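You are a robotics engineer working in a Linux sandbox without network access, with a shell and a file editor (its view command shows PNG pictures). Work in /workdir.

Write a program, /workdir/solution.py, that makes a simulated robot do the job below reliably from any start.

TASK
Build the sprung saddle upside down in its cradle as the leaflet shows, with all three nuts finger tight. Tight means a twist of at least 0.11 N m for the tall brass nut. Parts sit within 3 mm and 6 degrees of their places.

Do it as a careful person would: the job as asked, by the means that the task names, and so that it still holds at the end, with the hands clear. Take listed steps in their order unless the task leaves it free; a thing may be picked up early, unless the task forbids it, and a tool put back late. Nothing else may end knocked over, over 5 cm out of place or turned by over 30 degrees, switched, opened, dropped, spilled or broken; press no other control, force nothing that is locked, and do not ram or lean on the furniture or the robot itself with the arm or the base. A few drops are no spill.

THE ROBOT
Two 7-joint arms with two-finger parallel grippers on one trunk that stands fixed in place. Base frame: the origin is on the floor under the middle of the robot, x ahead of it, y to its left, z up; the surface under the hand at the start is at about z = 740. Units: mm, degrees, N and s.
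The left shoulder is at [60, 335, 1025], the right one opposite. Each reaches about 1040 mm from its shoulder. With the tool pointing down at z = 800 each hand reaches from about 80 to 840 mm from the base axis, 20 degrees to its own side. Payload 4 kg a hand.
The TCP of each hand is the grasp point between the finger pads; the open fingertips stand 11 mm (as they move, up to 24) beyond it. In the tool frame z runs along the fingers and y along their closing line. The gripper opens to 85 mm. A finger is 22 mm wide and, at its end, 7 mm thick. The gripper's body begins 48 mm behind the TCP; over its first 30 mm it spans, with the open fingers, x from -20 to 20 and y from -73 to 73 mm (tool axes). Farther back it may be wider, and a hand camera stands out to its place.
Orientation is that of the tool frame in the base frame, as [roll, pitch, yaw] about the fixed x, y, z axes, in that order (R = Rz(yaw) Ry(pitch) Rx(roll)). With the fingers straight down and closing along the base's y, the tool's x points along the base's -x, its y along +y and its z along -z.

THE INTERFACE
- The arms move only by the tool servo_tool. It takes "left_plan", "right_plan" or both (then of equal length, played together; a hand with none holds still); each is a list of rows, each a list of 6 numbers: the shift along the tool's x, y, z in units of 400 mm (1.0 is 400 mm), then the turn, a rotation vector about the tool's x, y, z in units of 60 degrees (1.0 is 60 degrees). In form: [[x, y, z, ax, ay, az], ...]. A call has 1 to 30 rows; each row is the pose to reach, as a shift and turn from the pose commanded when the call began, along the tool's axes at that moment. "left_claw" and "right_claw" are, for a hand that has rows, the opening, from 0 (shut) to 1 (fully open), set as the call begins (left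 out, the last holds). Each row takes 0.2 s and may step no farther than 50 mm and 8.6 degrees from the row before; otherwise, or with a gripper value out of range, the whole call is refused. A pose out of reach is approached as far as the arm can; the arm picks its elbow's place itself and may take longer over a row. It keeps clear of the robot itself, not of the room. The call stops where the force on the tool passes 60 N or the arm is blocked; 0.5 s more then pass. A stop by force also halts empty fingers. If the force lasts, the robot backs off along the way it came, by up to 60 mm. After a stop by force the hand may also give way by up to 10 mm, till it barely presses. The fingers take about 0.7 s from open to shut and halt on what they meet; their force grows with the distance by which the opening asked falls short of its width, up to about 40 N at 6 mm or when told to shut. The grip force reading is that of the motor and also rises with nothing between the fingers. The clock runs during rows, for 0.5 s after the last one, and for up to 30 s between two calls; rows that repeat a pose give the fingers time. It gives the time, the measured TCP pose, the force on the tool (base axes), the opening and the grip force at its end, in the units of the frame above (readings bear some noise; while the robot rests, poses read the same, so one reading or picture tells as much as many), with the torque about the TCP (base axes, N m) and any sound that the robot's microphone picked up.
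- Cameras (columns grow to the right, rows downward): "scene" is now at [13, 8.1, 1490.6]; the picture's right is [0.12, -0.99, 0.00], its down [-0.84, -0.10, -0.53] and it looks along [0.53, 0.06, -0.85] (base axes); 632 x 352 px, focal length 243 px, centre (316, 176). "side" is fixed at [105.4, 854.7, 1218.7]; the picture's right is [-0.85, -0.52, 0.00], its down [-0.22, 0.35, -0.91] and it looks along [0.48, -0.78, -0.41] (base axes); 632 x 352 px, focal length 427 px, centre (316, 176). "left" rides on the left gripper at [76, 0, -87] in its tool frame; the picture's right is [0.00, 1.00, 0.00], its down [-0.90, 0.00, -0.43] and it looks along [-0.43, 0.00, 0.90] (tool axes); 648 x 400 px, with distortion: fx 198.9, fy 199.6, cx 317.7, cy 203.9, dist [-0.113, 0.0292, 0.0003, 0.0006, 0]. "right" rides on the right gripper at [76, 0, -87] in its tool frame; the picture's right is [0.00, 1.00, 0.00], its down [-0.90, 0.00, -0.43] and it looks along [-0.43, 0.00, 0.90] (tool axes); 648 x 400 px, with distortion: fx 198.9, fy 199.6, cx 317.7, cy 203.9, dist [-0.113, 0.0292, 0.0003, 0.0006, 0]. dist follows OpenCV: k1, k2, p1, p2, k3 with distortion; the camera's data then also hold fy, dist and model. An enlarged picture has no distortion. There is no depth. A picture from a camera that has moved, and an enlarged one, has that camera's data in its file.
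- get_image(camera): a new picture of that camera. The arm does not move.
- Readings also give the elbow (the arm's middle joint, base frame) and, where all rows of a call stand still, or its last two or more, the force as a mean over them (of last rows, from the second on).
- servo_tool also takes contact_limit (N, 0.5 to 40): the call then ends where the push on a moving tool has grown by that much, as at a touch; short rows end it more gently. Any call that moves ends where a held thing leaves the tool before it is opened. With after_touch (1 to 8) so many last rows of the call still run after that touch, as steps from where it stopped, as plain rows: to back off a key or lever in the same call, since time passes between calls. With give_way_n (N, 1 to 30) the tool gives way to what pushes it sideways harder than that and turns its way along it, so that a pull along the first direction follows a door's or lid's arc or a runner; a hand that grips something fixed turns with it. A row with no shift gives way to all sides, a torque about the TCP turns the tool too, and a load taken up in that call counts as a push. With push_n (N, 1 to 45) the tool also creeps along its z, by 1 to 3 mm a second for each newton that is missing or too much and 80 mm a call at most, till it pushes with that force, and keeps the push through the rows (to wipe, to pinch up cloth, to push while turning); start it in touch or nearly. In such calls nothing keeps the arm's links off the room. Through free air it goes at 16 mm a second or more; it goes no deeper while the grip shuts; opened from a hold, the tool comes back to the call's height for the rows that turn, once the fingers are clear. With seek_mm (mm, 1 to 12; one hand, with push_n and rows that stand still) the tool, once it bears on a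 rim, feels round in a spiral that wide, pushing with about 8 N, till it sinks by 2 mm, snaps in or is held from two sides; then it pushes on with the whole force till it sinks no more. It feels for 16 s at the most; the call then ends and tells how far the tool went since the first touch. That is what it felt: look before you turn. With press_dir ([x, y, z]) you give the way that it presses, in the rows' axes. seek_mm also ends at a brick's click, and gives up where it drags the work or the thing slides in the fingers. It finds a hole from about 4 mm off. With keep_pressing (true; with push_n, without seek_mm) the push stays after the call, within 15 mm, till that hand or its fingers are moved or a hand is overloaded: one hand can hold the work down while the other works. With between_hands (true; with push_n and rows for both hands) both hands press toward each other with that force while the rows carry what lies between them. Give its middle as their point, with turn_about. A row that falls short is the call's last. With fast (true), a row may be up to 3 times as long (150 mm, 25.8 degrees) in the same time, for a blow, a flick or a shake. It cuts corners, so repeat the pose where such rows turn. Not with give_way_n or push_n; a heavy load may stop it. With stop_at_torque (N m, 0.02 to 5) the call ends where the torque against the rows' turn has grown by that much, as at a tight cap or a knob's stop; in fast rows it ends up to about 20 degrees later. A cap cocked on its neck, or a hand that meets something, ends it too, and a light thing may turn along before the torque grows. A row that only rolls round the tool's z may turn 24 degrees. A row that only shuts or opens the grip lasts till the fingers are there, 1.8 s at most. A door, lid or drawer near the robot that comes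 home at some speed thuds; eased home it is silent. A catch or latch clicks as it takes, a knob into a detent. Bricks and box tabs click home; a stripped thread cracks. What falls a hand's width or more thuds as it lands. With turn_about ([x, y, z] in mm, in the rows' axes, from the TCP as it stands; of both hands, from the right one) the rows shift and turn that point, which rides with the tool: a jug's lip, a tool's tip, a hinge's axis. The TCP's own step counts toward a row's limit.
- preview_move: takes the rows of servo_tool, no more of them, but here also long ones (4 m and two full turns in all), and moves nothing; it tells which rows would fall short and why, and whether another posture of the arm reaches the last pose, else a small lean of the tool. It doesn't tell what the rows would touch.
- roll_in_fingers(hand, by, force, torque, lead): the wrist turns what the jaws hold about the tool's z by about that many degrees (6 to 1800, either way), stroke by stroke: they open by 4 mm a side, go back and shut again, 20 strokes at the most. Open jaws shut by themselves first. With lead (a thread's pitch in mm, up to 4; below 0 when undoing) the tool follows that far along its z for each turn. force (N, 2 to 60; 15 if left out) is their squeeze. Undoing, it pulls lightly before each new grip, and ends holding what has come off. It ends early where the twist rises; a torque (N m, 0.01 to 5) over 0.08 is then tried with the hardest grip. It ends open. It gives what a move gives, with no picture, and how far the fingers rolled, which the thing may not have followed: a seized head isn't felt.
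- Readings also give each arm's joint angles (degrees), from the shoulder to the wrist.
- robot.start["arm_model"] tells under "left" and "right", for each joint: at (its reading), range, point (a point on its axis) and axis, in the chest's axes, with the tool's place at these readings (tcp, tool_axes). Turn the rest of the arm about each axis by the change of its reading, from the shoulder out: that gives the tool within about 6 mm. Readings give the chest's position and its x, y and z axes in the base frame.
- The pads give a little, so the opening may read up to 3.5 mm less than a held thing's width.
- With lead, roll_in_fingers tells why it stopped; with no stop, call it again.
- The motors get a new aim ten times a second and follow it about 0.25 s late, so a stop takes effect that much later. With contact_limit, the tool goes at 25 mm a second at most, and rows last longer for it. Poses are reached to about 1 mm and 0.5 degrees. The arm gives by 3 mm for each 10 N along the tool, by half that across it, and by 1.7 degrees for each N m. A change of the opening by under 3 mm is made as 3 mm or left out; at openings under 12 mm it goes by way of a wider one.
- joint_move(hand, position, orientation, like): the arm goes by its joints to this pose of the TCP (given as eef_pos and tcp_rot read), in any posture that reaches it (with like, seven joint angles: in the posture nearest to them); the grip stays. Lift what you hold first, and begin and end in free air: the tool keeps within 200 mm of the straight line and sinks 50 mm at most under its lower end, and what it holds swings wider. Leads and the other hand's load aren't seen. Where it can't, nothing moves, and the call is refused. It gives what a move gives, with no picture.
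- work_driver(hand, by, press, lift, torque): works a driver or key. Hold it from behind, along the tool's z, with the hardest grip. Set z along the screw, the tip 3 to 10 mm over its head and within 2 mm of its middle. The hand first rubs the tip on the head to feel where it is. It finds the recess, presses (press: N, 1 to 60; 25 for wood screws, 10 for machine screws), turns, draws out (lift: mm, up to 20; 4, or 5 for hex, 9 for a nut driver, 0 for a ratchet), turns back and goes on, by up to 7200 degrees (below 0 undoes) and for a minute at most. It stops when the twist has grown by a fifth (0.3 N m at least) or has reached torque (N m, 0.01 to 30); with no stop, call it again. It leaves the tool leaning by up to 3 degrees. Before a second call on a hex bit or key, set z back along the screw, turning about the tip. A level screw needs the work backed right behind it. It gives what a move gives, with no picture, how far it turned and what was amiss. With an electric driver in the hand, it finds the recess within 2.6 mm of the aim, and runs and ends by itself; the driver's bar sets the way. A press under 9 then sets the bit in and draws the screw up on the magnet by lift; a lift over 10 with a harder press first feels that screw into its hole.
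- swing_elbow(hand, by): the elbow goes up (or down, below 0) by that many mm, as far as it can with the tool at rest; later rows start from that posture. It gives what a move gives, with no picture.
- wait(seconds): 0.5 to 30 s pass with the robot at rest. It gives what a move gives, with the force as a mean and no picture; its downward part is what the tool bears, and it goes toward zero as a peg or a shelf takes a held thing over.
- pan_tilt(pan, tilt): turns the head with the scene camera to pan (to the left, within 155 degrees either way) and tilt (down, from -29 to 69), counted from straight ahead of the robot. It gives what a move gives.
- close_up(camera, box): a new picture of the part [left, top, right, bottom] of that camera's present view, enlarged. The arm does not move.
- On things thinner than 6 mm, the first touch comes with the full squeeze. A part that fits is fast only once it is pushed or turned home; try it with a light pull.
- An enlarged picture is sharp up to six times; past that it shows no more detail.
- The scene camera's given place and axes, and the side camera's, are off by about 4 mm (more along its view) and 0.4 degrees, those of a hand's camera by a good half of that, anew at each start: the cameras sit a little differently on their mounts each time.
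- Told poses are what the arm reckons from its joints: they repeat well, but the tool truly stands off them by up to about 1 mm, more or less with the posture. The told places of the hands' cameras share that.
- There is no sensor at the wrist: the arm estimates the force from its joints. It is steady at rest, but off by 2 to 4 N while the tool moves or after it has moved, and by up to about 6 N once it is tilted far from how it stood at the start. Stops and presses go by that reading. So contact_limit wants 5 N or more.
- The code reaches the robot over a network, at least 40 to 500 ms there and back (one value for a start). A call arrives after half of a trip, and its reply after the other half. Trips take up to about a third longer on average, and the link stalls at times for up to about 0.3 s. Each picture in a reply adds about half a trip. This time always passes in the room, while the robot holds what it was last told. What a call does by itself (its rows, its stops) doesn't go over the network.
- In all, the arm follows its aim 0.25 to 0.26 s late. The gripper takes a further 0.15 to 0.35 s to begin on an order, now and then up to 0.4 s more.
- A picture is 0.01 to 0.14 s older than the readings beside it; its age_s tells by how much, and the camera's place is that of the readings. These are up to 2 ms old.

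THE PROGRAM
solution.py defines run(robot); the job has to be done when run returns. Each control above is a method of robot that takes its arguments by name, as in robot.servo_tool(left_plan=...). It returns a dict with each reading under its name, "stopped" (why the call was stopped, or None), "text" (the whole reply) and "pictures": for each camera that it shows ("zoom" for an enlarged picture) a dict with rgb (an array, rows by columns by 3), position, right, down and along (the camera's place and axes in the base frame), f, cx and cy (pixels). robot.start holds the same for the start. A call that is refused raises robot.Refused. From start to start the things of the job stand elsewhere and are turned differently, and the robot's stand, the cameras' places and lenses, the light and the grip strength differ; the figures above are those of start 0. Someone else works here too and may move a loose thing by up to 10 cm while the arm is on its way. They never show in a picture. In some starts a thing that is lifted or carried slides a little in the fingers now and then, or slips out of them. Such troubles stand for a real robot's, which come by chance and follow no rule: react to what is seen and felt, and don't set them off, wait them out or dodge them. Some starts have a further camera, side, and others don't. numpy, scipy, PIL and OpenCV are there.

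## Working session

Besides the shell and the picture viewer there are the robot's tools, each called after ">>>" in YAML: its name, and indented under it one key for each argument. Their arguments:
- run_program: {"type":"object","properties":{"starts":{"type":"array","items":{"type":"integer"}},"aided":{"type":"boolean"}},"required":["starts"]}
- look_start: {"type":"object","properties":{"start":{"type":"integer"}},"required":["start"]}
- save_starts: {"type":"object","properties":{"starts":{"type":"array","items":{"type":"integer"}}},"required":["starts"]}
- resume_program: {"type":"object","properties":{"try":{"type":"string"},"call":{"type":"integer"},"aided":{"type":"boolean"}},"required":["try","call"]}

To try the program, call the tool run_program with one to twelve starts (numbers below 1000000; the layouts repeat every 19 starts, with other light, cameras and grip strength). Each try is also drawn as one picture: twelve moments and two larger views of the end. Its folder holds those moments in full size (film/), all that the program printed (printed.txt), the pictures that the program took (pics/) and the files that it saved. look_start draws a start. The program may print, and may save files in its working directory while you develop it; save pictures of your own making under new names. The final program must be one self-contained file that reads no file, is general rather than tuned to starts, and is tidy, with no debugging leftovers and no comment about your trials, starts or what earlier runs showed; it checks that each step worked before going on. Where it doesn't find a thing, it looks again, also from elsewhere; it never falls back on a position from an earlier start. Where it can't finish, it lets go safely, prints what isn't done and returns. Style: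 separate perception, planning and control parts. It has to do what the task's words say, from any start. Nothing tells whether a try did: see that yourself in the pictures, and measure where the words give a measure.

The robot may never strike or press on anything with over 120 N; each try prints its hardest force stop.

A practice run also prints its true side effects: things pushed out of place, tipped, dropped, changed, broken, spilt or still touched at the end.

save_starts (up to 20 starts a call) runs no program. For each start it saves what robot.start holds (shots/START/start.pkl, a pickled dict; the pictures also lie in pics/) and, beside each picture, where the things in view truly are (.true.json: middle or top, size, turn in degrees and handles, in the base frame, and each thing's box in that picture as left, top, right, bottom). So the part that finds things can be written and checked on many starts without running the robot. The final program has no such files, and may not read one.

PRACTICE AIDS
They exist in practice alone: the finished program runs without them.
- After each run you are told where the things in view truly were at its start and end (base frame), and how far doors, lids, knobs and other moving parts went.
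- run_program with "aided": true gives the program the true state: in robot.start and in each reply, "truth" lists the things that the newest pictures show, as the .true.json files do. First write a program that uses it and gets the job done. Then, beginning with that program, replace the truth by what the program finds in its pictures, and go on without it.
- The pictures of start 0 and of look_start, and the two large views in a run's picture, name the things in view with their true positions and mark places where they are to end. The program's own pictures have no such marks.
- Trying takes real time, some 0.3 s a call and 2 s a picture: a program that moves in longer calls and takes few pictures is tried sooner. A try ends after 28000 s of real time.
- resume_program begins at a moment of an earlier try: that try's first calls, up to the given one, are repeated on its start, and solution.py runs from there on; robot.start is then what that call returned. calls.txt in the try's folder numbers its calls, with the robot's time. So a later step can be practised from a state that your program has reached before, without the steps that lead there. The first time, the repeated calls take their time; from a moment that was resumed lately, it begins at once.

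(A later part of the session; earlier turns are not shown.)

```bash
cd /workdir; cat src/c_fit.py src/d_scene.py
```

```text
# ======================================================================================
# Perception: pictures, and fitting the edges of a model to them
# ======================================================================================


def told_pose(picture):
    axes = np.stack([picture["right"], picture["down"], picture["along"]], 1)
    return pose(picture["position"], Rotation.from_matrix(axes).as_matrix())


class View:
    """An undistorted picture from a camera that sits on a mount on its carrier (tool or head)."""

    BINS = 12

    def __init__(self, picture, carrier, mount, screens=()):
        self.rgb = picture["rgb"]
        self.f, self.centre = picture["f"], np.array([picture["cx"], picture["cy"]]) - 0.5
        self.carrier, self.mount, self.screens = carrier, mount, list(screens)
        tones = cv2.GaussianBlur(np.log(self.rgb.astype(np.float32) + 30), (0, 0), 1.0)
        grey = tones.mean(2, keepdims=True)
        tones = grey + 2 * (tones - grey)
        self.slopes = [cv2.Sobel(tones, cv2.CV_32F, *order, scale=1 / 8) for order in ((1, 0), (0, 1))]
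        self.grain = max(0.004, 3 * float(np.median(np.linalg.norm(self.slopes[0], axis=2))))
        self._maps = {}

    @property
    def at(self):
        return self.carrier @ self.mount

    @property
    def eye(self):
        return self.at[:3, 3]

    def pixels(self, points):
        local = carry(inverse(self.at), points)
        return self.f * local[..., :2] / np.maximum(local[..., 2:], 1.0) + self.centre

    def rays(self, pixels):
        flat = (np.asarray(pixels, float) - self.centre) / self.f
        return unit(np.concatenate([flat, np.ones_like(flat[..., :1])], -1)) @ self.at[:3, :3].T

    def on_level(self, pixels, z):
        rays = self.rays(pixels)
        return self.eye + rays * ((z - self.eye[2]) / rays[..., 2:])

    def inside(self, pixels, margin=3):
        return ((pixels >= margin) & (pixels < np.array(self.rgb.shape[1::-1]) - 1 - margin)).all(-1)

    def mm_per_pixel(self, point):
        return carry(inverse(self.at), point)[2] / self.f

    def outline(self, body, step, others=()):
        """Visible edge points of a body, their pixels and their normals in the picture."""
        points, tangents = body.outline(self.eye, step, [*self.screens, *others])
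        pixels = self.pixels(points)
        along = self.pixels(points + 0.1 * tangents) - pixels
        keep = self.inside(pixels) & (np.linalg.norm(along, axis=1) * self.mm_per_pixel(body.at[:3, 3]) > 0.025)
        return points[keep], pixels[keep], unit(along[keep])[:, ::-1] * [1, -1]

    def silhouette(self, bodies, margin=0):
        """The pixels that these bodies cover, with so many pixels more all round."""
        mask = np.zeros(self.rgb.shape[:2], np.uint8)
        for body in bodies:
            for solid in body.solids:
                for piece in solid.convex_pieces():
                    points = carry(body.at, piece)
                    points = points[carry(inverse(self.at), points)[:, 2] > 20]
                    if len(points) > 2:
                        cv2.fillConvexPoly(mask, cv2.convexHull(self.pixels(points).round().astype(np.int32)), 1)
        kernel = cv2.getStructuringElement(cv2.MORPH_ELLIPSE, (2 * abs(margin) + 1,) * 2)
        return (cv2.dilate if margin > 0 else cv2.erode)(mask, kernel) > 0

    def redrawn(self, other, z):
        """Another view's picture as this one would show it, if all that it shows lay at this height."""
        rows, columns = np.indices(self.rgb.shape[:2])
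        pixels = other.pixels(self.on_level(np.dstack([columns, rows]), z))
        return np.where(other.inside(pixels)[..., None],
                        cv2.remap(other.rgb, pixels.astype(np.float32), None, cv2.INTER_LINEAR), self.rgb)

    def strength(self, across, along):
        """From 0 to 1: how plainly the slopes across and along a line speak for an edge on it."""
        clear = np.maximum(np.linalg.norm(across, axis=-1) - 1.5 * np.linalg.norm(along, axis=-1), 0)
        return clear ** 2 / (clear ** 2 + (2 * self.grain) ** 2)

    def edge_maps(self, slack):
        """For each direction of the normal, the strength of edges within slack pixels."""
        if slack not in self._maps:
            gx, gy = self.slopes
            maps = []
            for a in np.arange(self.BINS) * math.pi / self.BINS:
                cos, sin = np.float32(math.cos(a)), np.float32(math.sin(a))
                edges = self.strength(gx * cos + gy * sin, gy * cos - gx * sin)
                edges = cv2.dilate(cv2.blur(edges, (3, 3)), np.ones((2 * slack + 1,) * 2, np.uint8))
                maps.append(cv2.blur(edges, (slack | 1,) * 2))
            self._maps[slack] = np.array(maps)
        return self._maps[slack]

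    def nearest_edges(self, pixels, normals, reach):
        """Offset along each normal to the likeliest edge within reach pixels, and its strength."""
        steps = np.arange(-math.ceil(reach) - 1, math.ceil(reach) + 2, dtype=float)
        tangents = normals[:, ::-1] * [1, -1]
        line = pixels[:, None] + steps[:, None] * normals[:, None]
        gx, gy = (sum(cv2.remap(slope, (line + side * tangents[:, None]).astype(np.float32), None,
                                cv2.INTER_LINEAR) for side in (-1.5, 0, 1.5)) / 3 for slope in self.slopes)
        nx, ny = normals[:, None, :1], normals[:, None, 1:]
        across = gx * nx + gy * ny
        size = np.linalg.norm(across, axis=2)
        strength = self.strength(across, gy * nx - gx * ny)[:, 1:-1]
        before, here, after = size[:, :-2], size[:, 1:-1], size[:, 2:]
        peak = (here >= before) & (here > after)
        offsets = steps[1:-1] + np.clip(0.5 * (before - after) / np.minimum(before - 2 * here + after, -1e-9), -0.5, 0.5)
        best = (peak * strength * here ** 0.25 / (1 + (2 * offsets / reach) ** 2)).argmax(1)
        rows = np.arange(len(best))
        return offsets[rows, best], (peak * strength)[rows, best]


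@dataclass
class Fit:
    at: np.ndarray
    score: float


def sample_step(views, solids, at, count):
    """The spacing that puts about so many points on the edges that one view shows."""
    points, _ = Body(solids, at).outline(views[0].eye, 2.0)
    return float(np.clip(2.0 * len(points) / count, 0.3, 25.0))


def edge_scores(views, body, shifts, spacing, step, others):
    """For each shift of a body, the share of its outline that lies near edges in the views."""
    total, count = np.zeros(len(shifts)), 0
    for view in views:
        points, _, normals = view.outline(body, step, others)
        slack = max(1, round(0.5 * spacing / view.mm_per_pixel(body.at[:3, 3])))
        bins = np.round(np.arctan2(normals[:, 1], normals[:, 0]) / math.pi * View.BINS).astype(int) % View.BINS
        pixels = np.round(view.pixels(points + shifts[:, None])).astype(int)
        inside = view.inside(pixels, 0)
        pixels[~inside] = 0
        total += (view.edge_maps(slack)[bins, pixels[..., 1], pixels[..., 0]] * inside).sum(1)
        count += len(points)
    return total / (count + 10)


def search(views, solids, guesses, shifts, others=(), keep=3):
    """Tries every guessed pose at every shift, and gives the best few."""
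    spacing = np.sort(np.linalg.norm(shifts - shifts[len(shifts) // 2], axis=1))[1]
    step = sample_step(views, solids, guesses[0], 110)
    found = []
    for guess in guesses:
        scores = edge_scores(views, Body(solids, guess), shifts, spacing, step, others)
        for _ in range(keep):
            best = scores.argmax()
            found.append(Fit(shifted(guess, shifts[best]), scores[best]))
            scores[np.linalg.norm(shifts - shifts[best], axis=1) < 2.5 * spacing] = 0
    return sorted(found, key=lambda fit: -fit.score)[:keep]


def edge_equations(view, body, step, reach, others):
    """Per edge point: its offset in mm, how a shift and turn of the body changes that, its weight."""
    points, pixels, normals = view.outline(body, step, others)
    if not len(points):
        return points, np.zeros(0), np.zeros((0, 3)), np.zeros(0)
    scale = view.mm_per_pixel(body.at[:3, 3])
    reach = max(reach / scale, 2.0)
    offsets, strength = view.nearest_edges(pixels, normals, reach)
    local = carry(inverse(view.at), points)
    slope = np.column_stack([normals, -(normals * local[:, :2]).sum(1) / local[:, 2]])
    slope = (slope * view.f * scale / local[:, 2:]) @ view.at[:3, :3].T
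    return points, offsets * scale, slope, strength / (1 + (3 * offsets / reach) ** 2) ** 2


def motion_rows(points, slope, frame):
    """How the offsets change with a shift (mm) along and a turn (degrees) about a frame's axes."""
    axes = frame[:3, :3]
    return np.hstack([slope @ axes, np.cross(points - frame[:3, 3], slope) @ axes * math.pi / 180])


EDGE_NOISE = 0.4


def refine(views, solids, guess, doubt, others=(), reaches=(2.0, 2.0, 1.2, 1.2, 0.7, 0.7, 0.5, 0.5), axes=None):
    """Moves a model onto the edges; doubt tells how far it may shift along and turn about the axes."""
    axes = np.eye(3) if axes is None else axes
    stiffness = np.diag(1 / np.square(doubt))
    step = sample_step(views, solids, guess, 300)
    change, at, score = np.zeros(6), guess, 0.0
    for reach in reaches:
        normal, pull, weights = stiffness.copy(), -stiffness @ change, []
        for view in views:
            points, offsets, slope, weight = edge_equations(view, Body(solids, at), step, reach, others)
            rows = motion_rows(points, slope, pose(at[:3, 3], axes))
            normal += rows.T @ (rows * weight[:, None]) / EDGE_NOISE ** 2
            pull += rows.T @ (offsets * weight) / EDGE_NOISE ** 2
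            weights.append(np.sqrt(weight))
        change += np.linalg.solve(normal, pull)
        at = pose(guess[:3, 3] + axes @ change[:3], turn(axes @ change[3:]) @ guess[:3, :3])
        weights = np.concatenate(weights)
        score = weights.sum() / (len(weights) + 10)
    return Fit(at, float(score))


def calibrate(views, solids, guess, doubt, known, reach):
    """Finds a camera's mount from views of a model at rest and from (view, body) pairs whose
    body stands at a known pose. Gives the mount and the model's fit."""
    stiffness = np.diag(1 / np.square([*doubt, 3, 3, 3, 0.3, 0.3, 0.3]))
    first = views[0].mount
    change, at, mount, score = np.zeros(12), guess, first, 0.0
    for share in (1, 1, 0.8, 0.8, 0.6, 0.6, 0.5, 0.5, 0.4, 0.4):
        normal, pull, weights = stiffness.copy(), -stiffness @ change, []
        for view, body in [*((view, None) for view in views), *known]:
            view.mount = mount
            scale = view.mm_per_pixel((body.at if body else at)[:3, 3])
            points, offsets, slope, weight = edge_equations(
                view, body or Body(solids, at), max(1.0, 2 * scale), reach * share * scale, ())
            rows = np.hstack([motion_rows(points, slope, pose(at[:3, 3])) * (body is None),
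                              -motion_rows(points, slope, view.at)])
            normal += rows.T @ (rows * weight[:, None]) / scale ** 2
            pull += rows.T @ (offsets * weight) / scale ** 2
            weights += [] if body else [np.sqrt(weight)]
        change += np.linalg.solve(normal, pull)
        at = pose(guess[:3, 3] + change[:3], turn(change[3:6]) @ guess[:3, :3])
        mount = first @ pose(change[6:9], turn(change[9:]))
        score = np.concatenate(weights).mean()
    return mount, Fit(at, float(score))


def remount(view, seen, true):
    """The camera's mount at which a body that it sees at one pose would stand at its true pose."""
    return inverse(view.carrier) @ true @ inverse(seen) @ view.at


def grid(reach, spacing, axes=(X, Y)):
    """Shifts that fill a line, a disc or a ball, the null shift in the middle."""
    steps = np.arange(-(reach // spacing), reach // spacing + 1) * spacing
    shifts = np.array(list(itertools.product(steps, repeat=len(axes)))) @ np.array(axes)
    return shifts[np.linalg.norm(shifts, axis=1) <= reach + 1e-6]
# ======================================================================================
# Perception: where the board, the saddle and the parts are
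# ======================================================================================


@dataclass(eq=False)
class Part:
    kind: Kind
    at: np.ndarray
    located: bool = False   # seen from near by, not only from afar
    perch: Step = None      # the step on whose stud it has come to rest short of its place

    @property
    def envelope(self):
        return Body(self.kind.hull or self.kind.solids, self.at)

    @property
    def middle(self):
        return carry(self.at, self.kind.middle)

    @property
    def tilt(self):
        return angle(self.at[:3, 2], Z)


class Scene:
    """What is known of the table at present."""

    def __init__(self, board):
        self.board = board
        self.leaflet = None
        self.loose, self.fitted = [], []
        self.rests = list(RESTS)    # the pedestals whose parts have not been touched
        self.mistaken = []          # parts that seemed to be there, but were not
        self.shunned = []           # tool poses that did not work out

    def move_board(self, at):
        for part in self.fitted:
            part.at = at @ inverse(self.board) @ part.at
        self.board = at

    def strike_off(self, part, mistaken=False):
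        """Notes that a loose part is no longer where it was, or never was there."""
        self.loose.remove(part)
        self.rests = [(kind, rest) for kind, rest in self.rests
                      if np.linalg.norm((self.board @ rest - part.at)[:3, 3]) > 15]
        if mistaken:
            self.mistaken.append(part)

    def missing(self, kind):
        """How many parts of a kind are neither fitted nor known to lie somewhere."""
        return sum(step.kind is kind for step in STEPS) - sum(part.kind is kind for part in self.loose + self.fitted)

    def fixtures(self):
        bodies = [Body([TABLE], self.board, -0.3), Body([SLAB], self.board, -0.3),
                  Body(SHELL, self.board, -0.3), *(Body([stud], self.board) for stud in STUDS),
                  *(Body([solid], self.board, 1.5) for solid in CRADLE + PEDESTALS),
                  *(Body([wall], self.board, 25.0) for wall in WALLS)]
        if self.leaflet is not None:
            bodies.append(Body([LEAFLET_STAND], self.leaflet, 18.0))
        return bodies

    def bodies(self, without=None):
        return self.fixtures() + [
            Body(part.kind.hull or part.kind.solids, part.at, 0.5 if part in self.fitted else 3.0 if part.located else 8.0)
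            for part in self.loose + self.fitted if part is not without]

    def parts(self, kind):
        return [part for part in self.loose if part.kind is kind]

    @staticmethod
    def near(a, b):
        """Whether one part may be in the way of the fingers that take the other."""
        return min(a.envelope.distance(b.middle[None])[0], b.envelope.distance(a.middle[None])[0]) < 65

    def has_room(self, part, without=None):
        """Whether no other known part is at the place of this one."""
        return all(np.linalg.norm(other.middle - part.middle) > 0.2 * min(part.kind.radius, other.kind.radius)
                   for other in self.loose + self.fitted if other is not without and other.located)

    def neighbours(self, point, without=None):
        """The bodies that may hide something near a point."""
        return [part.envelope for part in self.loose + self.fitted
                if part is not without and part.located and np.linalg.norm(part.middle - point) < 105 + part.kind.radius]


def find_pads(view, opening):
    """The mount of a hand's camera as its own finger pads tell it, and how well they match."""
    solids = pad_edges(opening)
    guess = search([view], solids, [view.carrier], grid(7, 1, (X, Y, Z)))[0]
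    fit = refine([view], solids, guess.at, (2, 2, 2, 0.2, 0.2, 0.2), reaches=(1, 1, 0.7, 0.7, 0.5, 0.5))
    return remount(view, fit.at, view.carrier), fit.score


def find_saddle(views, guess, pads):
    """The saddle's pose and the camera's mount, from views all round and views of the pads."""
    guesses = [guess @ pose(rotation=turn(Z, yaw)) for yaw in (-1.5, 0, 1.5)]
    rough = search(views, LANDMARKS, guesses, grid(18, 2, (X, Y, Z)))[0]
    return calibrate(views, LANDMARKS, rough.at, (3, 3, 3, 0.05, 0.05, 1), pads, 4)


def find_studs(views, board, studs, others):
    """The board's pose, made exact at these studs."""
    middle = STUD_TIPS[list(studs)].mean(0)
    solids = [solid for stud in studs for solid in stud_end(*STUD_TIPS[stud] - middle)]
    rough = search(views, solids, [board @ pose(middle)], grid(6, 0.5), others)[0]
    fit = refine(views, solids, rough.at, (2, 2, 0.1, 0.01, 0.01, 0.5 if len(studs) > 1 else 0.01),
                 others, reaches=(0.8, 0.8, 0.6, 0.5, 0.5))
    return Fit(fit.at @ pose(-middle), fit.score)


def find_again(view, part, others):
    """The exact pose of a part that still rests about where it was."""
    kind = part.kind
    rough = search([view], kind.solids, [part.at], grid(5, 0.5), others)[0]
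    spin = 0.5 if kind.keyed or part.tilt > 0 else 5
    return refine([view], kind.solids, rough.at, (2, 2, 0.01, 0.01, 0.01, spin), others, reaches=(1, 1, 0.7, 0.7, 0.5))


def find_fitted(view, kind, place, highest, others):
    """The pose of a part on its stud, at its place or up to so far over it."""
    guesses = [place @ pose(rotation=turn(Z, spin)) for spin in spins(kind)]
    shifts = np.array([aside + Z * z for aside in grid(0.7, 0.7) for z in np.arange(-2, highest, 0.7)])
    rough = search([view], kind.solids, guesses, shifts, others)[0]
    return refine([view], kind.solids, rough.at, (0.1, 0.1, 2, 0.3, 0.3, 0.3 if kind.keyed else 8), others,
                  reaches=(1.2, 1, 0.8, 0.8, 0.6))


def spins(kind):
    """The turns about its axis at which to look for a part."""
    return [0] if kind.keyed or not kind.period else np.arange(0, kind.period, 15 if kind is NUT else 40)


def find_held(view, kind, expected, grip, resting):
    """The pose of the part between the fingers, turned only as the pads allow. Its range follows
    from the level on which it still rests or, less exactly, from its size in the picture."""
    closing = view.carrier[:3, 1]
    along = unit(np.cross(closing, Z if resting else carry(expected, grip.point) - view.eye))
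    axes = np.column_stack([np.cross(closing, along), closing, along])
    rough = search([view], kind.solids, [expected], grid(8, 0.5, (along,)))[0]
    return refine([view], kind.solids, rough.at, (0.01 if resting else 3, 0.3, 2, 0.05, 2, 0.05), axes=axes,
                  reaches=(1.5, 1.2, 0.8, 0.8, 0.6, 0.6, 0.5, 0.5))


def find_board(view):
    """Roughly where the job board lies, from a view of the whole table."""
    guesses = [pose((500, 0, TABLE_HEIGHT + BOARD_THICKNESS), turn(Z, yaw)) for yaw in range(-24, 25, 2)]
    rough = search([view], BOARD_OUTLINE, guesses, grid(330, 8), keep=6)
    return max((refine([view], BOARD_OUTLINE, fit.at, (9, 9, 0.1, 0.01, 0.01, 2), reaches=(12, 9, 7, 7))
                for fit in rough), key=lambda fit: fit.score)


def find_board_again(view, board, freely):
    """The board's pose near where it was: slid on the table or, freely, moved in any way."""
    rough = search([view], BOARD_OUTLINE, [board], grid(20, 2))[0]
    doubt = (5, 5, 5, 0.3, 0.3, 0.6) if freely else (5, 5, 0.1, 0.01, 0.01, 0.6)
    return refine([view], BOARD_OUTLINE + RIVETS, rough.at, doubt, reaches=(8, 6, 4, 3, 3, 2, 2))


def find_leaflet(view, board):
    """Where the leaflet stands behind the board."""
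    guesses = [board @ pose((210, 0, -BOARD_THICKNESS), turn(Z, yaw) @ turn(Y, LEAFLET_LEAN)) for yaw in range(-30, 31, 3)]
    rough = search([view], [LEAFLET], guesses, grid(150, 6), keep=6)
    return max((refine([view], [LEAFLET], fit.at, (6, 6, 0.1, 0.01, 0.01, 2), reaches=(10, 8, 6, 6))
                for fit in rough), key=lambda fit: fit.score)
```

```bash
cd /workdir; cat src/d_tparts.py
```

```text
# ======================================================================================
# Perception: how a loose part rests, told by its edges
# ======================================================================================


class Ground:
    """The height of some bodies over each square millimetre of the table."""

    CORNER = np.array([-200, -720])

    def __init__(self, board, bodies):
        self.board = board
        heights = np.full((800, 1440), -BOARD_THICKNESS, np.float32)
        pieces = [carry(inverse(board) @ body.at, piece)
                  for body in bodies for solid in body.solids for piece in solid.convex_pieces()]
        for piece in sorted(pieces, key=lambda piece: piece[:, 2].max()):
            corners = (piece[:, :2] - self.CORNER)[:, ::-1].round().astype(np.int32)
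            cv2.fillConvexPoly(heights, cv2.convexHull(corners), float(piece[:, 2].max()))
        self.heights = cv2.erode(heights, np.ones((3, 3), np.uint8)) + board[2, 3]

    def level(self, points):
        cells = (carry(inverse(self.board), points)[..., :2] - self.CORNER).round().astype(int)
        return self.heights[cells[..., 0].clip(0, 799), cells[..., 1].clip(0, 1439)]

    def gaps(self, kind, at, shifts):
        """How far a part at this pose, shifted by each of the shifts, floats over the ground."""
        points = carry(at, kind.rim[::1 + len(kind.rim) // 90]) + shifts[:, None]
        return (points[..., 2] - self.level(points)).min(1)


def grounds(scene, without=None):
    """What a part may rest on: table and board alone, these with the fixtures, and those with the other parts."""
    bare = [Body([SLAB], scene.board)]
    fixed = bare + [Body([*CRADLE, *PEDESTALS, *SHELL], scene.board)]
    parts = [part.envelope for part in scene.fitted + scene.loose if part.located and part is not without]
    return [Ground(scene.board, bodies) for bodies in (bare, fixed, fixed + parts)]


def attitudes(kind, leaning):
    """The rotations at which a part may rest on level ground or, with leaning, on other things."""
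    def round_about(tilt, count, span=360):
        return [turn(Z, span * k / count) @ turn(X, tilt) for k in range(count)]

    if kind.keyed:
        leans = [swing(Z, lean[:, 2]) for tilt, count in ((15, 5), (33, 9)) for lean in round_about(tilt, count)]
        return [yaw @ lean @ turn(rest) for yaw in round_about(0, round(kind.radius / 3))
                for lean in (leans if leaning else [np.eye(3)]) for rest in kind.rests]
    tilts = [np.linalg.norm(rest) for rest in kind.rests]
    if leaning:
        tilts = [abs(end - tilt) for end in tilts if end != 90 for tilt in (16, 32, 50, 70)]
    rotations = []
    for tilt in tilts:
        count = 1 if tilt in (0, 180) else round(22 * math.sin(math.radians(tilt))) + 2
        spins = (0,) if kind is not NUT else (0, 15, 30, 45) if tilt == 0 else (30,) if tilt == 90 else (0, 30)
        rotations += [lean @ turn(Z, spin) for lean in round_about(tilt, count, 180 if tilt == 90 else 360) for spin in spins]
    return rotations


def centred(kind, middle, rotation):
    """The pose of a part with its middle at this point."""
    return pose(middle - rotation @ kind.middle, rotation)


def search_resting(views, floors, kind, rotations, around, reach, others, keep):
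    """The best few of the poses at which the part rests on one of the floors, its middle near a point."""
    spacing = max(1.5, kind.radius / 16)
    level = grid(reach, spacing)
    step = sample_step(views, kind.solids, centred(kind, around, np.eye(3)), 90)
    found = []
    for rotation in rotations:
        guess = centred(kind, around, rotation)
        gaps = [floor.gaps(kind, guess, level) for floor in floors]
        shifts = np.vstack([(level - Z * gap[:, None])[gap < lower - 1] for lower, gap in zip([np.inf] + gaps, gaps)])
        scores = edge_scores(views, Body(kind.solids, guess), shifts, spacing, step, others)
        found.append(Fit(shifted(guess, shifts[scores.argmax()]), scores.max()))
    return sorted(found, key=lambda fit: -fit.score)[:keep]


def fit_freely(views, kind, guess, others):
    """Refines a rough pose in all directions; wires and long parts are first tried at turns near by."""
    rounds = []
    if kind is SPRING:
        rounds = [([Z * spin for spin in spins(kind)], 1.2), ([*grid(6, 4), 15 * Z, -15 * Z], 1.2), (grid(3, 2), 1.2)]
    elif kind.keyed:
        rounds = [(grid(1.5 * size, size, (X, Y, Z)), size / 2) for size in (8, 8, 4, 4, 2)]
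    for turns, spacing in rounds:
        guesses = [centred(kind, carry(guess, kind.middle), guess[:3, :3] @ turn(by)) for by in turns]
        guess = search(views, kind.solids, guesses, grid(2.5 * spacing, spacing, (X, Y, Z)), others)[0].at
    return refine(views, kind.solids, guess, (3, 3, 3, 8, 8, 12 if kind.period else 0.01), others, axes=guess[:3, :3],
                  reaches=(1.2, 0.8, 0.8) if kind is SPRING else (3, 2.5, 2, 2, 1.2, 1.2, 0.8, 0.8))


def fit_level(views, kind, guess, others):
    """Refines a rough pose at which the part rests flat on the ground."""
    if kind is SPRING:
        for turns in (spins(kind), (-20, -10, 0, 10, 20)):
            guesses = [guess @ pose(rotation=turn(Z, by)) for by in turns]
            guess = search(views, kind.solids, guesses, grid(3, 0.8), others)[0].at
    lying = abs(guess[2, 2]) < 0.5
    return refine(views, kind.solids, guess, (3, 3, 0.01, 0.01, 0.01, 12 if kind.period or lying else 0.01), others,
                  reaches=(1.2, 0.8, 0.8) if kind is SPRING else (3, 2.5, 2, 2, 1.2, 1.2, 0.8, 0.8))


def locate(views, scene, part):
    """How a part rests near where it was last seen, from views of it from two sides."""
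    kind = part.kind
    others, floors = scene.neighbours(part.middle, without=part), grounds(scene, part)

    def rough(leaning):
        return search_resting(views, floors, kind, attitudes(kind, leaning), part.middle, 12 + kind.radius / 3,
                              others, 5 if kind.keyed else 3)

    if kind.keyed:
        return max((fit_freely(views, kind, fit.at, others) for fit in rough(False) + rough(True)), key=lambda fit: fit.score)
    level = max((fit_level(views, kind, fit.at, others) for fit in rough(False)), key=lambda fit: fit.score)
    leaning = [fit_freely(views, kind, fit.at, others) for fit in rough(True) + [level]]
    leaning = [fit for fit in leaning if 0.1 < abs(fit.at[2, 2]) < 0.985 and fit.score > level.score + 0.02]
    best = max([level, *leaning], key=lambda fit: fit.score)
    if kind.two_ended and best.at[2, 2] < 0:
        best.at = best.at @ pose(rotation=turn(X, 180))
    return best


# ======================================================================================
# Perception: spotting loose parts from afar, by their colour or as something new
# ======================================================================================


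def colours(view, scene):
    """Masks of the parts' colours, judged against the bare board or table in the same picture."""
    tones = np.log(cv2.GaussianBlur(view.rgb.astype(np.float32), (0, 0), 1.0) + 8)
    tints = np.dstack([tones[..., 0] - tones[..., 1], tones[..., 1] - tones[..., 2], tones[..., 1]])
    board = view.silhouette([Body([SLAB], scene.board)])
    hidden = view.silhouette([Body(SHELL, scene.board), Body([LEAFLET_STAND], scene.leaflet), *view.screens], 4)
    table = view.silhouette([Body([TABLE], scene.board)]) & ~board & ~hidden
    bare, tint = max((board & ~hidden, (0, 0, 0)), (table, (0.33, 0.24, 0.1)), key=lambda pair: pair[0].sum())
    red, yellow, light = np.moveaxis(tints - np.median(tints[bare] if bare.any() else tints[0], 0) + tint, 2, 0)
    grey = (red - yellow > 0.1) & (yellow < 0.13) & (red < 0.4)
    glints = np.abs(light - cv2.blur(light, (9, 9))) > 0.12
    return {"brass": (yellow - red > 0.07) & (yellow > 0.2), "orange": red > 0.52, "red": (red > 0.55) & (yellow < 0.35),
            "pale": grey & (light > -0.2), "dark": grey & (light < 0.1),
            "chrome": (yellow < 0.17) & (red > 0.03) & (cv2.blur(glints.astype(np.float32), (7, 7)) > 0.15)}


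def colour_share(view, scene, part):
    """How much of a part's silhouette has its colour."""
    inside = view.silhouette([part.envelope], -1) & ~view.silhouette(view.screens)
    return (colours(view, scene)[part.kind.colour] & inside).sum() / (inside.sum() + 1)


def has_colour(views, scene, part):
    """Whether a part shows its colour in any view; the reflector may be turned away."""
    return part.kind is BRACKET or max(colour_share(view, scene, part) for view in views) > 0.2


def novelties(view, before, scene):
    """The pixels that show a thing which an earlier view did not; where a thing has gone, edges have gone too."""
    now, then = (cv2.GaussianBlur(np.log(rgb.astype(np.float32) + 20), (0, 0), 1.5)
                 for rgb in (view.rgb, view.redrawn(before, scene.board[2, 3])))
    busy_now, busy_then = (cv2.GaussianBlur(np.abs(cv2.Laplacian(tones, -1)).sum(2), (0, 0), 9) for tones in (now, then))
    return (np.abs(now - then).max(2) > 0.1) & (busy_now > busy_then)


class Glance:
    """A view from afar, with the pixels in it that may show a loose part."""

    def __init__(self, view, scene, hands, before=None):
        def covered(solids, margin_mm, at=scene.board):
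            return view.silhouette([Body(solids, at)], round(margin_mm / self.scale))

        self.view = view
        self.scale = view.mm_per_pixel(view.on_level(np.array(view.rgb.shape[1::-1]) / 2, scene.board[2, 3]))
        table = (covered([TABLE], 0, shifted(scene.board, 25 * Z)) & ~covered([LEAFLET_STAND], 12, scene.leaflet)
                 & ~view.silhouette(hands, 8))
        plain = table & ~covered(SHELL + CRADLE + PEDESTALS + STUDS, 4)
        deck = covered(DECK_TOP, -9) & ~covered(STUDS + RIVETS, 2)
        self.colours = {colour: mask & (plain if colour in ("pale", "dark") else plain | deck)
                        for colour, mask in colours(view, scene).items()}
        self.new = table & (novelties(view, before, scene) if before else False)

    def patches(self, kind, known, ground):
        """(how well it is filled, point) for each spot of the part's size that shows no known body."""
        size = min(2 * kind.radius, 46) / self.scale
        unknown = ~self.view.silhouette(known, 3)
        for mask in (self.colours[kind.colour], self.new):
            mask = (mask & unknown).astype(np.float32)
            fill = cv2.GaussianBlur(mask, (0, 0), size / 4) - cv2.GaussianBlur(mask, (0, 0), size)
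            for _ in range(5):
                pixel = np.unravel_index(fill.argmax(), fill.shape)[::-1]
                if fill.max() < 0.12:
                    break
                sight = self.view.on_level(pixel, ground.board[2, 3] + np.arange(120, -10, -1.0)[:, None])
                under = sight[:, 2] - np.ptp(kind.rim, axis=0).min() / 2 < ground.level(sight)
                yield float(fill.max()), sight[under.argmax()]
                cv2.circle(fill, tuple(map(int, pixel)), round(size), 0, -1)


def best_view(views, point):
    """The view that has a point nearest to its middle."""
    return min(views, key=lambda view: np.abs(view.pixels(point) / view.rgb.shape[1::-1] - 0.5).max())


def sightings(glances, scene, kind):
    """The poses at which a part of this kind seems to lie, the likeliest first."""
    def trust(point):
        return 0.3 ** sum(part.kind is kind and np.linalg.norm(part.middle - point) < kind.radius + 5
                          for part in scene.mistaken)

    floors, known = grounds(scene), [part.envelope for part in scene.loose + scene.fitted]
    patches = [(fill * trust(point), point, glance.view)
               for glance in glances for fill, point in glance.patches(kind, known, floors[1])]
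    found, tried = [], []
    for fill, point, view in sorted(patches, key=lambda patch: -patch[0]):
        if len(tried) < 12 and all(np.linalg.norm(point - other) > kind.radius / 2 for other in tried):
            tried.append(point)
            views = [glance.view for glance in glances if glance.view.inside(glance.view.pixels(point), -90)]
            fit = search_resting(views if kind.keyed else [view], floors, kind, attitudes(kind, False), point,
                                 kind.radius if kind.keyed else 5 + kind.radius / 2, (), 1)[0]
            found.append(Fit(fit.at, fill * fit.score))
    return sorted(found, key=lambda fit: -fit.score)


def spot_parts(glances, scene):
    """Adds to the scene the missing parts that these glances show."""
    for kind, rest in scene.rests:
        part = Part(kind, scene.board @ rest, located=True)
        if scene.missing(kind) and all(np.linalg.norm(other.middle - part.middle) > 10 for other in scene.parts(kind)):
            view = best_view([glance.view for glance in glances], part.middle)
            if search([view], kind.solids, [part.at], grid(4, 1))[0].score > 0.3:
                scene.loose.append(part)
    for kind in (BUFFER, NUT, SPRING, BUSH, CAP, SEAT, BRACKET, FRAME):
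        for fit in sightings(glances, scene, kind) if scene.missing(kind) else ():
            part = Part(kind, fit.at)
            apart = all(np.linalg.norm(other.middle - part.middle) > 0.5 * min(kind.radius, other.kind.radius) + 5
                        for other in scene.loose + scene.fitted)
            if apart and scene.missing(kind) and fit.score > 0.02:
                scene.loose.append(part)
```

```bash
cd /workdir; cat src/e_plan.py
```

```text
# ======================================================================================
# Planning: what an arm can reach, and what the gripper must keep clear of
# ======================================================================================

SHOULDERS = {"left": np.array([60.0, 335.0, 1025.0]), "right": np.array([60.0, -335.0, 1025.0])}
UPPER_ARM, FOREARM, WRIST_TO_TCP = 421.0, 314.5, 310.0
PARKED_JOINTS = [0, 0, 0, 90, 0, 90, 0]
POINTING_DOWN = np.diag([1.0, -1.0, -1.0])


def attitude(yaw, pitch=0.0):
    """The tool pointing down with its camera toward yaw; pitch leans the wrist toward the camera."""
    return turn(Z, yaw) @ turn(Y, pitch) @ POINTING_DOWN


def parking(side):
    """Where a hand waits, out of the way of the other one and of the head's view."""
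    place = np.array([370, math.copysign(410, SHOULDERS[side][1]), 1130])
    return pose(place, attitude(heading(place - SHOULDERS[side])))


def wrist_of(tool):
    return tool[:3, 3] - WRIST_TO_TCP * tool[:3, 2]


def backed(tool, distance):
    return shifted(tool, -distance * tool[:3, 2])


def signed_angle(a, b, axis):
    return math.degrees(math.atan2(cross(a, b) @ axis, a @ b))


def posture(side, tool):
    """With the elbow up: shoulder-to-wrist distance, forearm roll, wrist bend and wrist roll."""
    to_wrist = wrist_of(tool) - SHOULDERS[side]
    reach = np.linalg.norm(to_wrist)
    across = unit(cross(Z, to_wrist))
    cosine = (UPPER_ARM ** 2 + reach ** 2 - FOREARM ** 2) / (2 * UPPER_ARM * reach)
    elbow = turn(across, -math.degrees(math.acos(min(1.0, cosine)))) @ unit(to_wrist) * UPPER_ARM
    forearm = unit(to_wrist - elbow)
    hinge = unit(cross(forearm, tool[:3, 2]))
    return (reach, signed_angle(across, hinge, forearm), angle(forearm, tool[:3, 2]),
            signed_angle(hinge, -tool[:3, 1], -tool[:3, 2]))


def strain(side, tool):
    """How near a pose is to the arm's limits: 0 is easy, infinity is out of reach."""
    reach, forearm_roll, bend, roll = posture(side, tool)
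    across = heading(wrist_of(tool) - SHOULDERS[side]) * (1 if side == "right" else -1)
    if not (262 < reach < 724 and 10 < bend < 110 and abs(forearm_roll) < 100 and abs(roll) < 150 and across < 66):
        return math.inf
    return (max(0, across - 45) / 8 + max(0, reach - 680) / 15 + max(0, 300 - reach) / 20 + max(0, 22 - bend) / 10 + max(0, bend - 95) / 10
            + max(0, abs(roll) - 100) / 30 + abs(roll) / 400 + max(0, abs(forearm_roll) - 50) / 40)


def lean_and_yaw(side, tool, roll=0.0):
    """Splits an attitude into a lean and a yaw, the yaw counted on from the given wrist roll."""
    lean = swing(-Z, tool[:3, 2])
    outward = heading(wrist_of(tool) - SHOULDERS[side])
    return turn_vector(lean), outward + roll + wrap(heading(lean.T @ tool[:3, 0]) - outward - roll)


def straight_path(side, start, end, stride, roll=0.0):
    """Poses a row apart from start to end; the tool turns the way that its wrist allows."""
    (lean_a, yaw_a), (lean_b, yaw_b) = lean_and_yaw(side, start, roll), lean_and_yaw(side, end)
    if abs(wrap(yaw_b - yaw_a)) < 20 and abs(roll) < 150:
        yaw_b = yaw_a + wrap(yaw_b - yaw_a)
    shift = end[:3, 3] - start[:3, 3]
    rows = max(1, math.ceil(np.linalg.norm(shift) / stride),
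               math.ceil(math.hypot(yaw_b - yaw_a, np.linalg.norm(lean_b - lean_a)) / 8))
    return [pose(start[:3, 3] + share * shift,
                 turn(lean_a + share * (lean_b - lean_a)) @ attitude(yaw_a + share * (yaw_b - yaw_a)))
            for share in np.arange(1, rows + 1) / rows]


def path_through(side, waypoints, stride, roll=0.0):
    poses = waypoints[:1]
    for waypoint in waypoints[1:]:
        poses += straight_path(side, poses[-1], waypoint, stride, roll)
        roll = 0.0
    return poses[1:]


@functools.cache
def gripper_shape(opening):
    solids = fingers(opening) + HOUSING
    return solids, np.vstack([edge_points(fingers(opening), 6), edge_points(HOUSING, 15)])


class Obstacles:
    """Tells how near the gripper comes to the bodies of a scene."""

    def __init__(self, scene, without=None):
        self.bodies = bodies = scene.bodies(without)
        self.shunned = scene.shunned
        rims = [carry(body.at, edge_points(body.solids, 5)) for body in bodies]
        self.points = np.vstack(rims)
        self.owners = np.repeat(np.arange(len(rims)), [len(rim) for rim in rims])
        self.lows, self.highs = np.array([rim.min(0) for rim in rims]), np.array([rim.max(0) for rim in rims])
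        self.margins = np.array([body.margin for body in bodies])

    def gaps(self, tool, opening, horizon, load=None):
        """The room left to each body beyond its margin, counted up to the horizon."""
        solids, points = gripper_shape(round(opening))
        points = carry(tool, points if load is None else np.vstack([points, load]))
        gaps = self.margins + horizon
        lows, highs = self.lows - gaps[:, None], self.highs + gaps[:, None]
        near = (lows < [axis.max() for axis in points.T]).all(1) & (highs > [axis.min() for axis in points.T]).all(1)
        for k in np.flatnonzero(near):
            inside = points[within(points, lows[k], highs[k])]
            if len(inside):
                gaps[k] = min(gaps[k], self.bodies[k].distance(inside).min())
        mine = near[self.owners]
        local = carry(inverse(tool), self.points[mine])
        close = within(local, np.array([-75, -90, -345]) - horizon, np.array([115, 90, 45]) + horizon)
        if close.any():
            np.minimum.at(gaps, self.owners[mine][close], Body(solids).distance(local[close]))
        return gaps - self.margins

    def crowding(self, tool, opening, horizon=8.0):
        """0 if all bodies are beyond the horizon, infinity if one is too near."""
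        gaps = self.gaps(tool, opening, horizon)
        return math.inf if gaps.min() < 0 or self.shuns(tool) else float((1 - gaps / horizon).sum())

    def shuns(self, tool):
        return any(np.linalg.norm(at[:2, 3] - tool[:2, 3]) < 45 and np.trace(at[:3, :3].T @ tool[:3, :3]) > 2.9
                   for at in self.shunned)


def routes(side, start, end, board):
    """Lists of waypoints from start to end, the shortest first."""
    def upright(tool, place):
        return pose(place, attitude(lean_and_yaw(side, tool)[1]))

    def near_side(tool, limit):
        x, y, z = carry(inverse(board), tool[:3, 3])
        return upright(tool, carry(board, (min(x, limit), y, z)))

    def round_shoulder(tool, radius):
        outward = (tool[:3, 3] - SHOULDERS[side]) * (1, 1, 0)
        return upright(tool, tool[:3, 3] - outward + radius * unit(outward))

    yield [end]
    for height in (110, 165, 220, 300):
        a, b = (shifted(tool, Z * max(0, board[2, 3] + height - tool[2, 3])) for tool in (start, end))
        yield [a, b, end]
        for via, size in ((near_side, 60), (near_side, -40), (round_shoulder, 420)):
            yield [a, via(a, size), via(b, size), b, end]
        yield [round_shoulder(a, 420), round_shoulder(b, 420), end]


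def plan_route(side, start, end, roll, opening, load, scene):
    """Waypoints that take the gripper and its load from start to end, or None."""
    obstacles, comfort = Obstacles(scene), 25.0
    allowed = np.minimum(obstacles.gaps(start, opening, comfort, load), obstacles.gaps(end, opening, comfort, load))
    least = min(255, posture(side, start)[0] - 5)
    for waypoints in routes(side, start, end, scene.board):
        poses = path_through(side, [start, *waypoints], 20.0, roll)
        if all(least < posture(side, tool)[0] < 730 for tool in poses) and all(
                (obstacles.gaps(tool, opening, comfort, load) > allowed - 1).all() for tool in poses):
            return waypoints
    return None


def viewpoint(camera, target, distance, yaw, pitch, ahead, aside=0.0):
    """The tool pose from which its camera sees target so many degrees ahead (to the fingers) and aside."""
    rotation = attitude(yaw, pitch)
    ray = rotation @ unit([-math.tan(math.radians(ahead)), math.tan(math.radians(aside)), 1])
    return pose(target - distance * ray - rotation @ camera[:3, 3], rotation)


def plan_views(side, camera, target, distance, directions, obstacles, screens=(), yaws=range(-120, 121, 30)):
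    """Tool poses of one attitude that see the target past the screens, in these (ahead, aside)
    directions, and their cost."""
    outward = heading(target - SHOULDERS[side])
    patch = target + grid(14, 7) + 3 * Z
    options = []
    for yaw, pitch, farther in itertools.product(yaws, (0, -12, 12, -25, 25, -38, 38), (0, 60)):
        tools = [viewpoint(camera, target, distance + farther, outward + yaw, pitch, *direction) for direction in directions]
        cost = np.mean([strain(side, tool) for tool in tools]) + abs(pitch) / 10 + farther / 20
        if cost < math.inf and screens:
            cost += 6 * np.mean([np.any([body.hides(patch, (tool @ camera)[:3, 3]) for body in screens], 0) for tool in tools])
        options.append((cost, tools))
    for cost, tools in sorted(options, key=lambda option: option[0]):
        if cost < math.inf and all(obstacles.gaps(tool, 60, 20).min() >= 19 and not obstacles.shuns(tool) for tool in tools):
            return cost, tools
    return math.inf, None


def raised_clear(tool, opening, load, obstacles):
    """The pose, raised as far as it takes to have room round the gripper and its load."""
    for _ in range(30):
        if obstacles.gaps(tool, opening, 8, load).min() >= 4:
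            break
        tool = shifted(tool, 4 * Z)
    return tool


def way_out(tool, opening, load, obstacles):
    """The least level shift after which nothing overhangs the load."""
    for shift in sorted(grid(30, 6), key=np.linalg.norm):
        if obstacles.gaps(shifted(tool, shift + 3 * Z), opening, 4).min() > -1 and all(
                obstacles.gaps(shifted(tool, shift + rise * Z), opening, 4, load).min() > -2 for rise in (14, 26, 38)):
            return shift
    return np.zeros(3)


# ======================================================================================
# Planning: how to take a part and where to put it
# ======================================================================================

APPROACH = 55.0
STEEPEST_LEAN = 55.0
LEANS = range(-54, 55, 9)


@dataclass
class Transfer:
    """A way to move a part: the tool's poses as it takes the part and as it lets go."""
    side: str
    grip: Grip
    pick: np.ndarray
    opening: float
    put: np.ndarray
    drop: float     # how far the part falls when it is let go
    cost: float


def grip_frame(grip, spin):
    """The frame of a grip in that of its part."""
    return pose(grip.point, turn(X, 90 * grip.endwise) @ turn(Z, spin))


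def grasp(grip, pitch, bite, slide):
    """The tool's pose in the frame of a grip."""
    rotation = attitude(0, pitch)
    return pose(-rotation @ (slide, 0, fingertip(grip.width) - bite), rotation)


def grip_frames(part, grip, exact):
    """(frame, spin, cost) for each way that the pads may close on a part; unless the grasp has to
    be exact, a nut may be taken by its corners."""
    kind, ends = part.kind, [part.at]
    if kind.two_ended and not grip.endwise and part.tilt > 70:
        ends.append(part.at @ pose(rotation=turn(Y, 180)))
    for end in ends:
        spins = [(spin, 0.0) for spin in grip.spins or ()]
        if not (grip.spins and (exact or kind.keyed or grip.endwise)):
            level = heading(-end[2, :2]) if abs(end[2, 2]) < 0.995 else 0.0
            spins += [(level + spin, 1.5 * bool(grip.spins)) for spin in range(0, 360, 15)]
        for spin, cost in spins:
            frame = end @ grip_frame(grip, spin)
            if abs(frame[2, 1]) < 0.7:
                yield frame, spin * kind.keyed, cost + 4 * abs(frame[2, 1])


def pick_options(part, sides, pitches, exact, places):
    """(least cost in all, cost, tool, the grasp's terms) for each grasp within reach, cheapest first."""
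    slides = (0,) if part.kind is NUT and exact else (0, 3.5, -3.5, 7, -7, 10, -10)[:5 if exact else 7]
    options = []
    for choice, grip in enumerate(grip for grip in part.kind.grips if not (exact and grip.spare)):
        for (frame, spin, cost), pitch in itertools.product(grip_frames(part, grip, exact), pitches):
            tool = frame @ grasp(grip, pitch, grip.bites[0], 0)
            lean = angle(tool[:3, 2], -Z)
            for side, fee in sides.items() if lean <= STEEPEST_LEAN else ():
                effort = choice + cost + fee + (lean / 40) ** 2 + max(strain(side, tool), strain(side, backed(tool, APPROACH)))
                for least, _ in places(side, grip, spin, pitch)[:1] if effort < math.inf else ():
                    for (rank, bite), slide in itertools.product(enumerate(grip.bites), slides):
                        own = effort + rank + (slide / 4.5) ** 2
                        options.append((own + least, own, frame @ grasp(grip, pitch, bite, slide),
                                        (side, grip, spin, pitch, bite, slide)))
    return sorted(options, key=lambda option: option[0])


def plan_transfer(part, sides, pitches, exact, places, obstacles):
    """The best way to take a part to one of the places; places(side, grip, spin, pitch) lists
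    (cost, the grip's frame there), cheapest first."""
    @functools.cache
    def best_put(side, grip, spin, pitch, bite, slide):
        best = math.inf, None, 0
        for cost, place in places(side, grip, spin, pitch):
            if cost >= best[0]:
                break
            for drop in (0, 2, 4, 6):
                tool = shifted(place @ grasp(grip, pitch, bite, slide), Z * drop)
                crowding = obstacles.crowding(tool, grip.width)
                if crowding < math.inf:
                    total = cost + drop / 2 + crowding + obstacles.crowding(tool, grip.width + 10)
                    best = min(best, (total, tool, drop), key=lambda option: option[0])
                    break
        return best

    best, tried = None, 0
    for least, cost, tool, terms in pick_options(part, sides, pitches, exact, places):
        side, grip = terms[:2]
        if best and (least >= best.cost or tried > 40):
            break
        if obstacles.crowding(tool, grip.width) == math.inf:
            continue
        room, opening = min((max(obstacles.crowding(backed(tool, back), grip.width + play) for back in (0, 25, APPROACH))
                             + 10 / play, grip.width + play) for play in (14, 8))
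        if room < math.inf:
            put_cost, put, drop = best_put(*terms)
            tried += put_cost < math.inf
            if cost + room + put_cost < (best.cost if best else math.inf):
                best = Transfer(side, grip, tool, opening, put, drop, cost + room + put_cost)
    return best


def headroom(step):
    """How far over its place a part is clear of its studs."""
    return STUD_TIPS[step.studs[0], 2] - step.place[2, 3] + (0 if step.kind is FRAME else step.kind.depth(np.eye(3)))


def lookout(tool, step):
    """From over its place, where the hand goes to see the studs past the part."""
    aside = {FRAME: 25 * X, BRACKET: 25 * Y}.get(step.kind, (step.kind.width / 2 + 18) * X)
    return shifted(tool, 12 * Z - tool[:3, :3] @ aside * (1, 1, 0))


def plan_fitting(scene, part, step, sides):
    """A way to take the part straight to its place on the saddle, or None."""
    kind, goal = part.kind, scene.board @ step.place
    if kind.two_ended and part.tilt > 3 and not part.perch:
        return None
    if kind is NUT:
        goal = shifted(goal, Z * (headroom(step) - 2))

    @functools.cache
    def places(side, grip, spin, pitch):
        found = []
        for yaw in [spin] if kind.keyed else range(0, 360, 15):
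            frame = goal @ grip_frame(grip, yaw)
            tool = frame @ grasp(grip, pitch, grip.bites[0], 0)
            over = shifted(tool, Z * (2 if kind is NUT else headroom(step)))
            effort = max(strain(side, at) for at in (tool, shifted(over, 12 * Z), lookout(over, step)))
            found.append((effort + abs(pitch) / 5, frame))
        return sorted((place for place in found if place[0] < math.inf), key=lambda place: place[0])

    pitches = (0,) if kind is NUT else (0, 10, -10, 20, -20, 30, -30)
    return plan_transfer(part, sides, pitches, True, places, Obstacles(scene, part))


def free_spots(scene, part, step):
    """Clear spots on the board from which an arm can take a part to its place, with a cost."""
    bodies = scene.bodies(without=part)[2:]
    over = scene.board @ step.place
    spots = []
    for x, y in itertools.product(range(-110, 111, 44), range(-370, 371, 37)):
        point = carry(scene.board, (x, y, 0))
        room = min(body.distance(point[None] + 12 * Z)[0] for body in bodies)
        onward = min(sum(strain(side, pose(at + height * Z, attitude(heading(at - SHOULDERS[side]))))
                         for at, height in ((point, 20), (point, 90), (over[:3, 3], headroom(step) + 45)))
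                     for side in SHOULDERS)
        if room > part.kind.width / 2 + 25 and onward < math.inf:
            spots.append((onward + 40 / room + np.linalg.norm(point - part.at[:3, 3]) / 500, point))
    return spots


def release(kind, rotation):
    """Whether a part that is let go at this rotation falls upright, and the cost: high if it
    only lies still, infinite if it may tumble."""
    offs = [angle(rotation[2], turn(rest)[2]) if kind.keyed else abs(angle(rotation[2], Z) - np.linalg.norm(rest))
            for rest in kind.rests]
    off = min(offs[0], 180 - offs[0]) if kind.two_ended else offs[0]
    if off <= kind.topple:
        return True, off / 6
    return False, min(25 + 8 * rank + off / 6 if off < 10 else math.inf for rank, off in enumerate(offs))


def plan_standing(scene, part, step, sides):
    """A way to stand the part upright on a clear spot of the board, or at least to lay it there; or None."""
    kind, spots = part.kind, free_spots(scene, part, step)
    obstacles, ground = Obstacles(scene, part), grounds(scene, part)[-1]

    def tool_over(spot, yaw, lean, height):
        return pose(spots[spot][1] + height * Z, attitude(yaw, lean))

    @functools.cache
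    def has_room(spot, yaw, lean):
        return obstacles.crowding(tool_over(spot, yaw, lean, 34), kind.width) < math.inf

    @functools.cache
    def stations(side, lean):
        """(cost, spot, yaw) where the hand gets down to the board at this lean."""
        found = sorted((cost + (lean / 40) ** 2 + max(strain(side, tool_over(spot, yaw, lean, z)) for z in (20, 70)), spot, yaw)
                       for (spot, (cost, _)), yaw in itertools.product(enumerate(spots), range(0, 360, 30)))
        return list(itertools.islice(((cost, spot, yaw) for cost, spot, yaw in found
                                      if cost < math.inf and has_room(spot, yaw, lean)), 100))

    @functools.cache
    def open_toward(spot, yaw):
        """Whether a hand can later come in low enough from this direction to stand the part up."""
        tools = [tool_over(spot, yaw + 180, -54, 22)] + [tool_over(spot, yaw, 42, 22)] * (kind.topple < 45)
        return any(min(strain(side, tool) + strain(side, backed(tool, APPROACH)) for side in SHOULDERS) < 5
                   and all(obstacles.crowding(backed(tool, back), 60) < math.inf for back in (0, 25, APPROACH))
                   for tool in tools)

    @functools.cache
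    def places(side, grip, spin, pitch):
        frame, options, found = grip_frame(grip, spin), [], []
        for lean in LEANS:
            rotation = turn(Y, lean - pitch) @ frame[:3, :3].T
            upright, fee = release(kind, rotation)
            if fee < math.inf:
                options += [(cost + fee, spot, yaw, rotation, upright) for cost, spot, yaw in stations(side, lean)]
        for cost, spot, yaw, rotation, upright in sorted(options, key=lambda option: option[0]):
            point, rotation = spots[spot][1], turn(Z, yaw) @ rotation
            if upright or open_toward(spot, round(heading(rotation @ (0.01, 0, 1)))):
                at = pose(point - rotation @ grip.point * (1, 1, 0) + Z * kind.depth(rotation), rotation)
                if ground.level(carry(at, 1.1 * kind.rim)).max() < point[2] + 1:
                    found.append((cost, at @ frame))
            if len(found) == 30:
                break
        return found

    return plan_transfer(part, sides, range(-180, 180, 9), False, places, obstacles)
```

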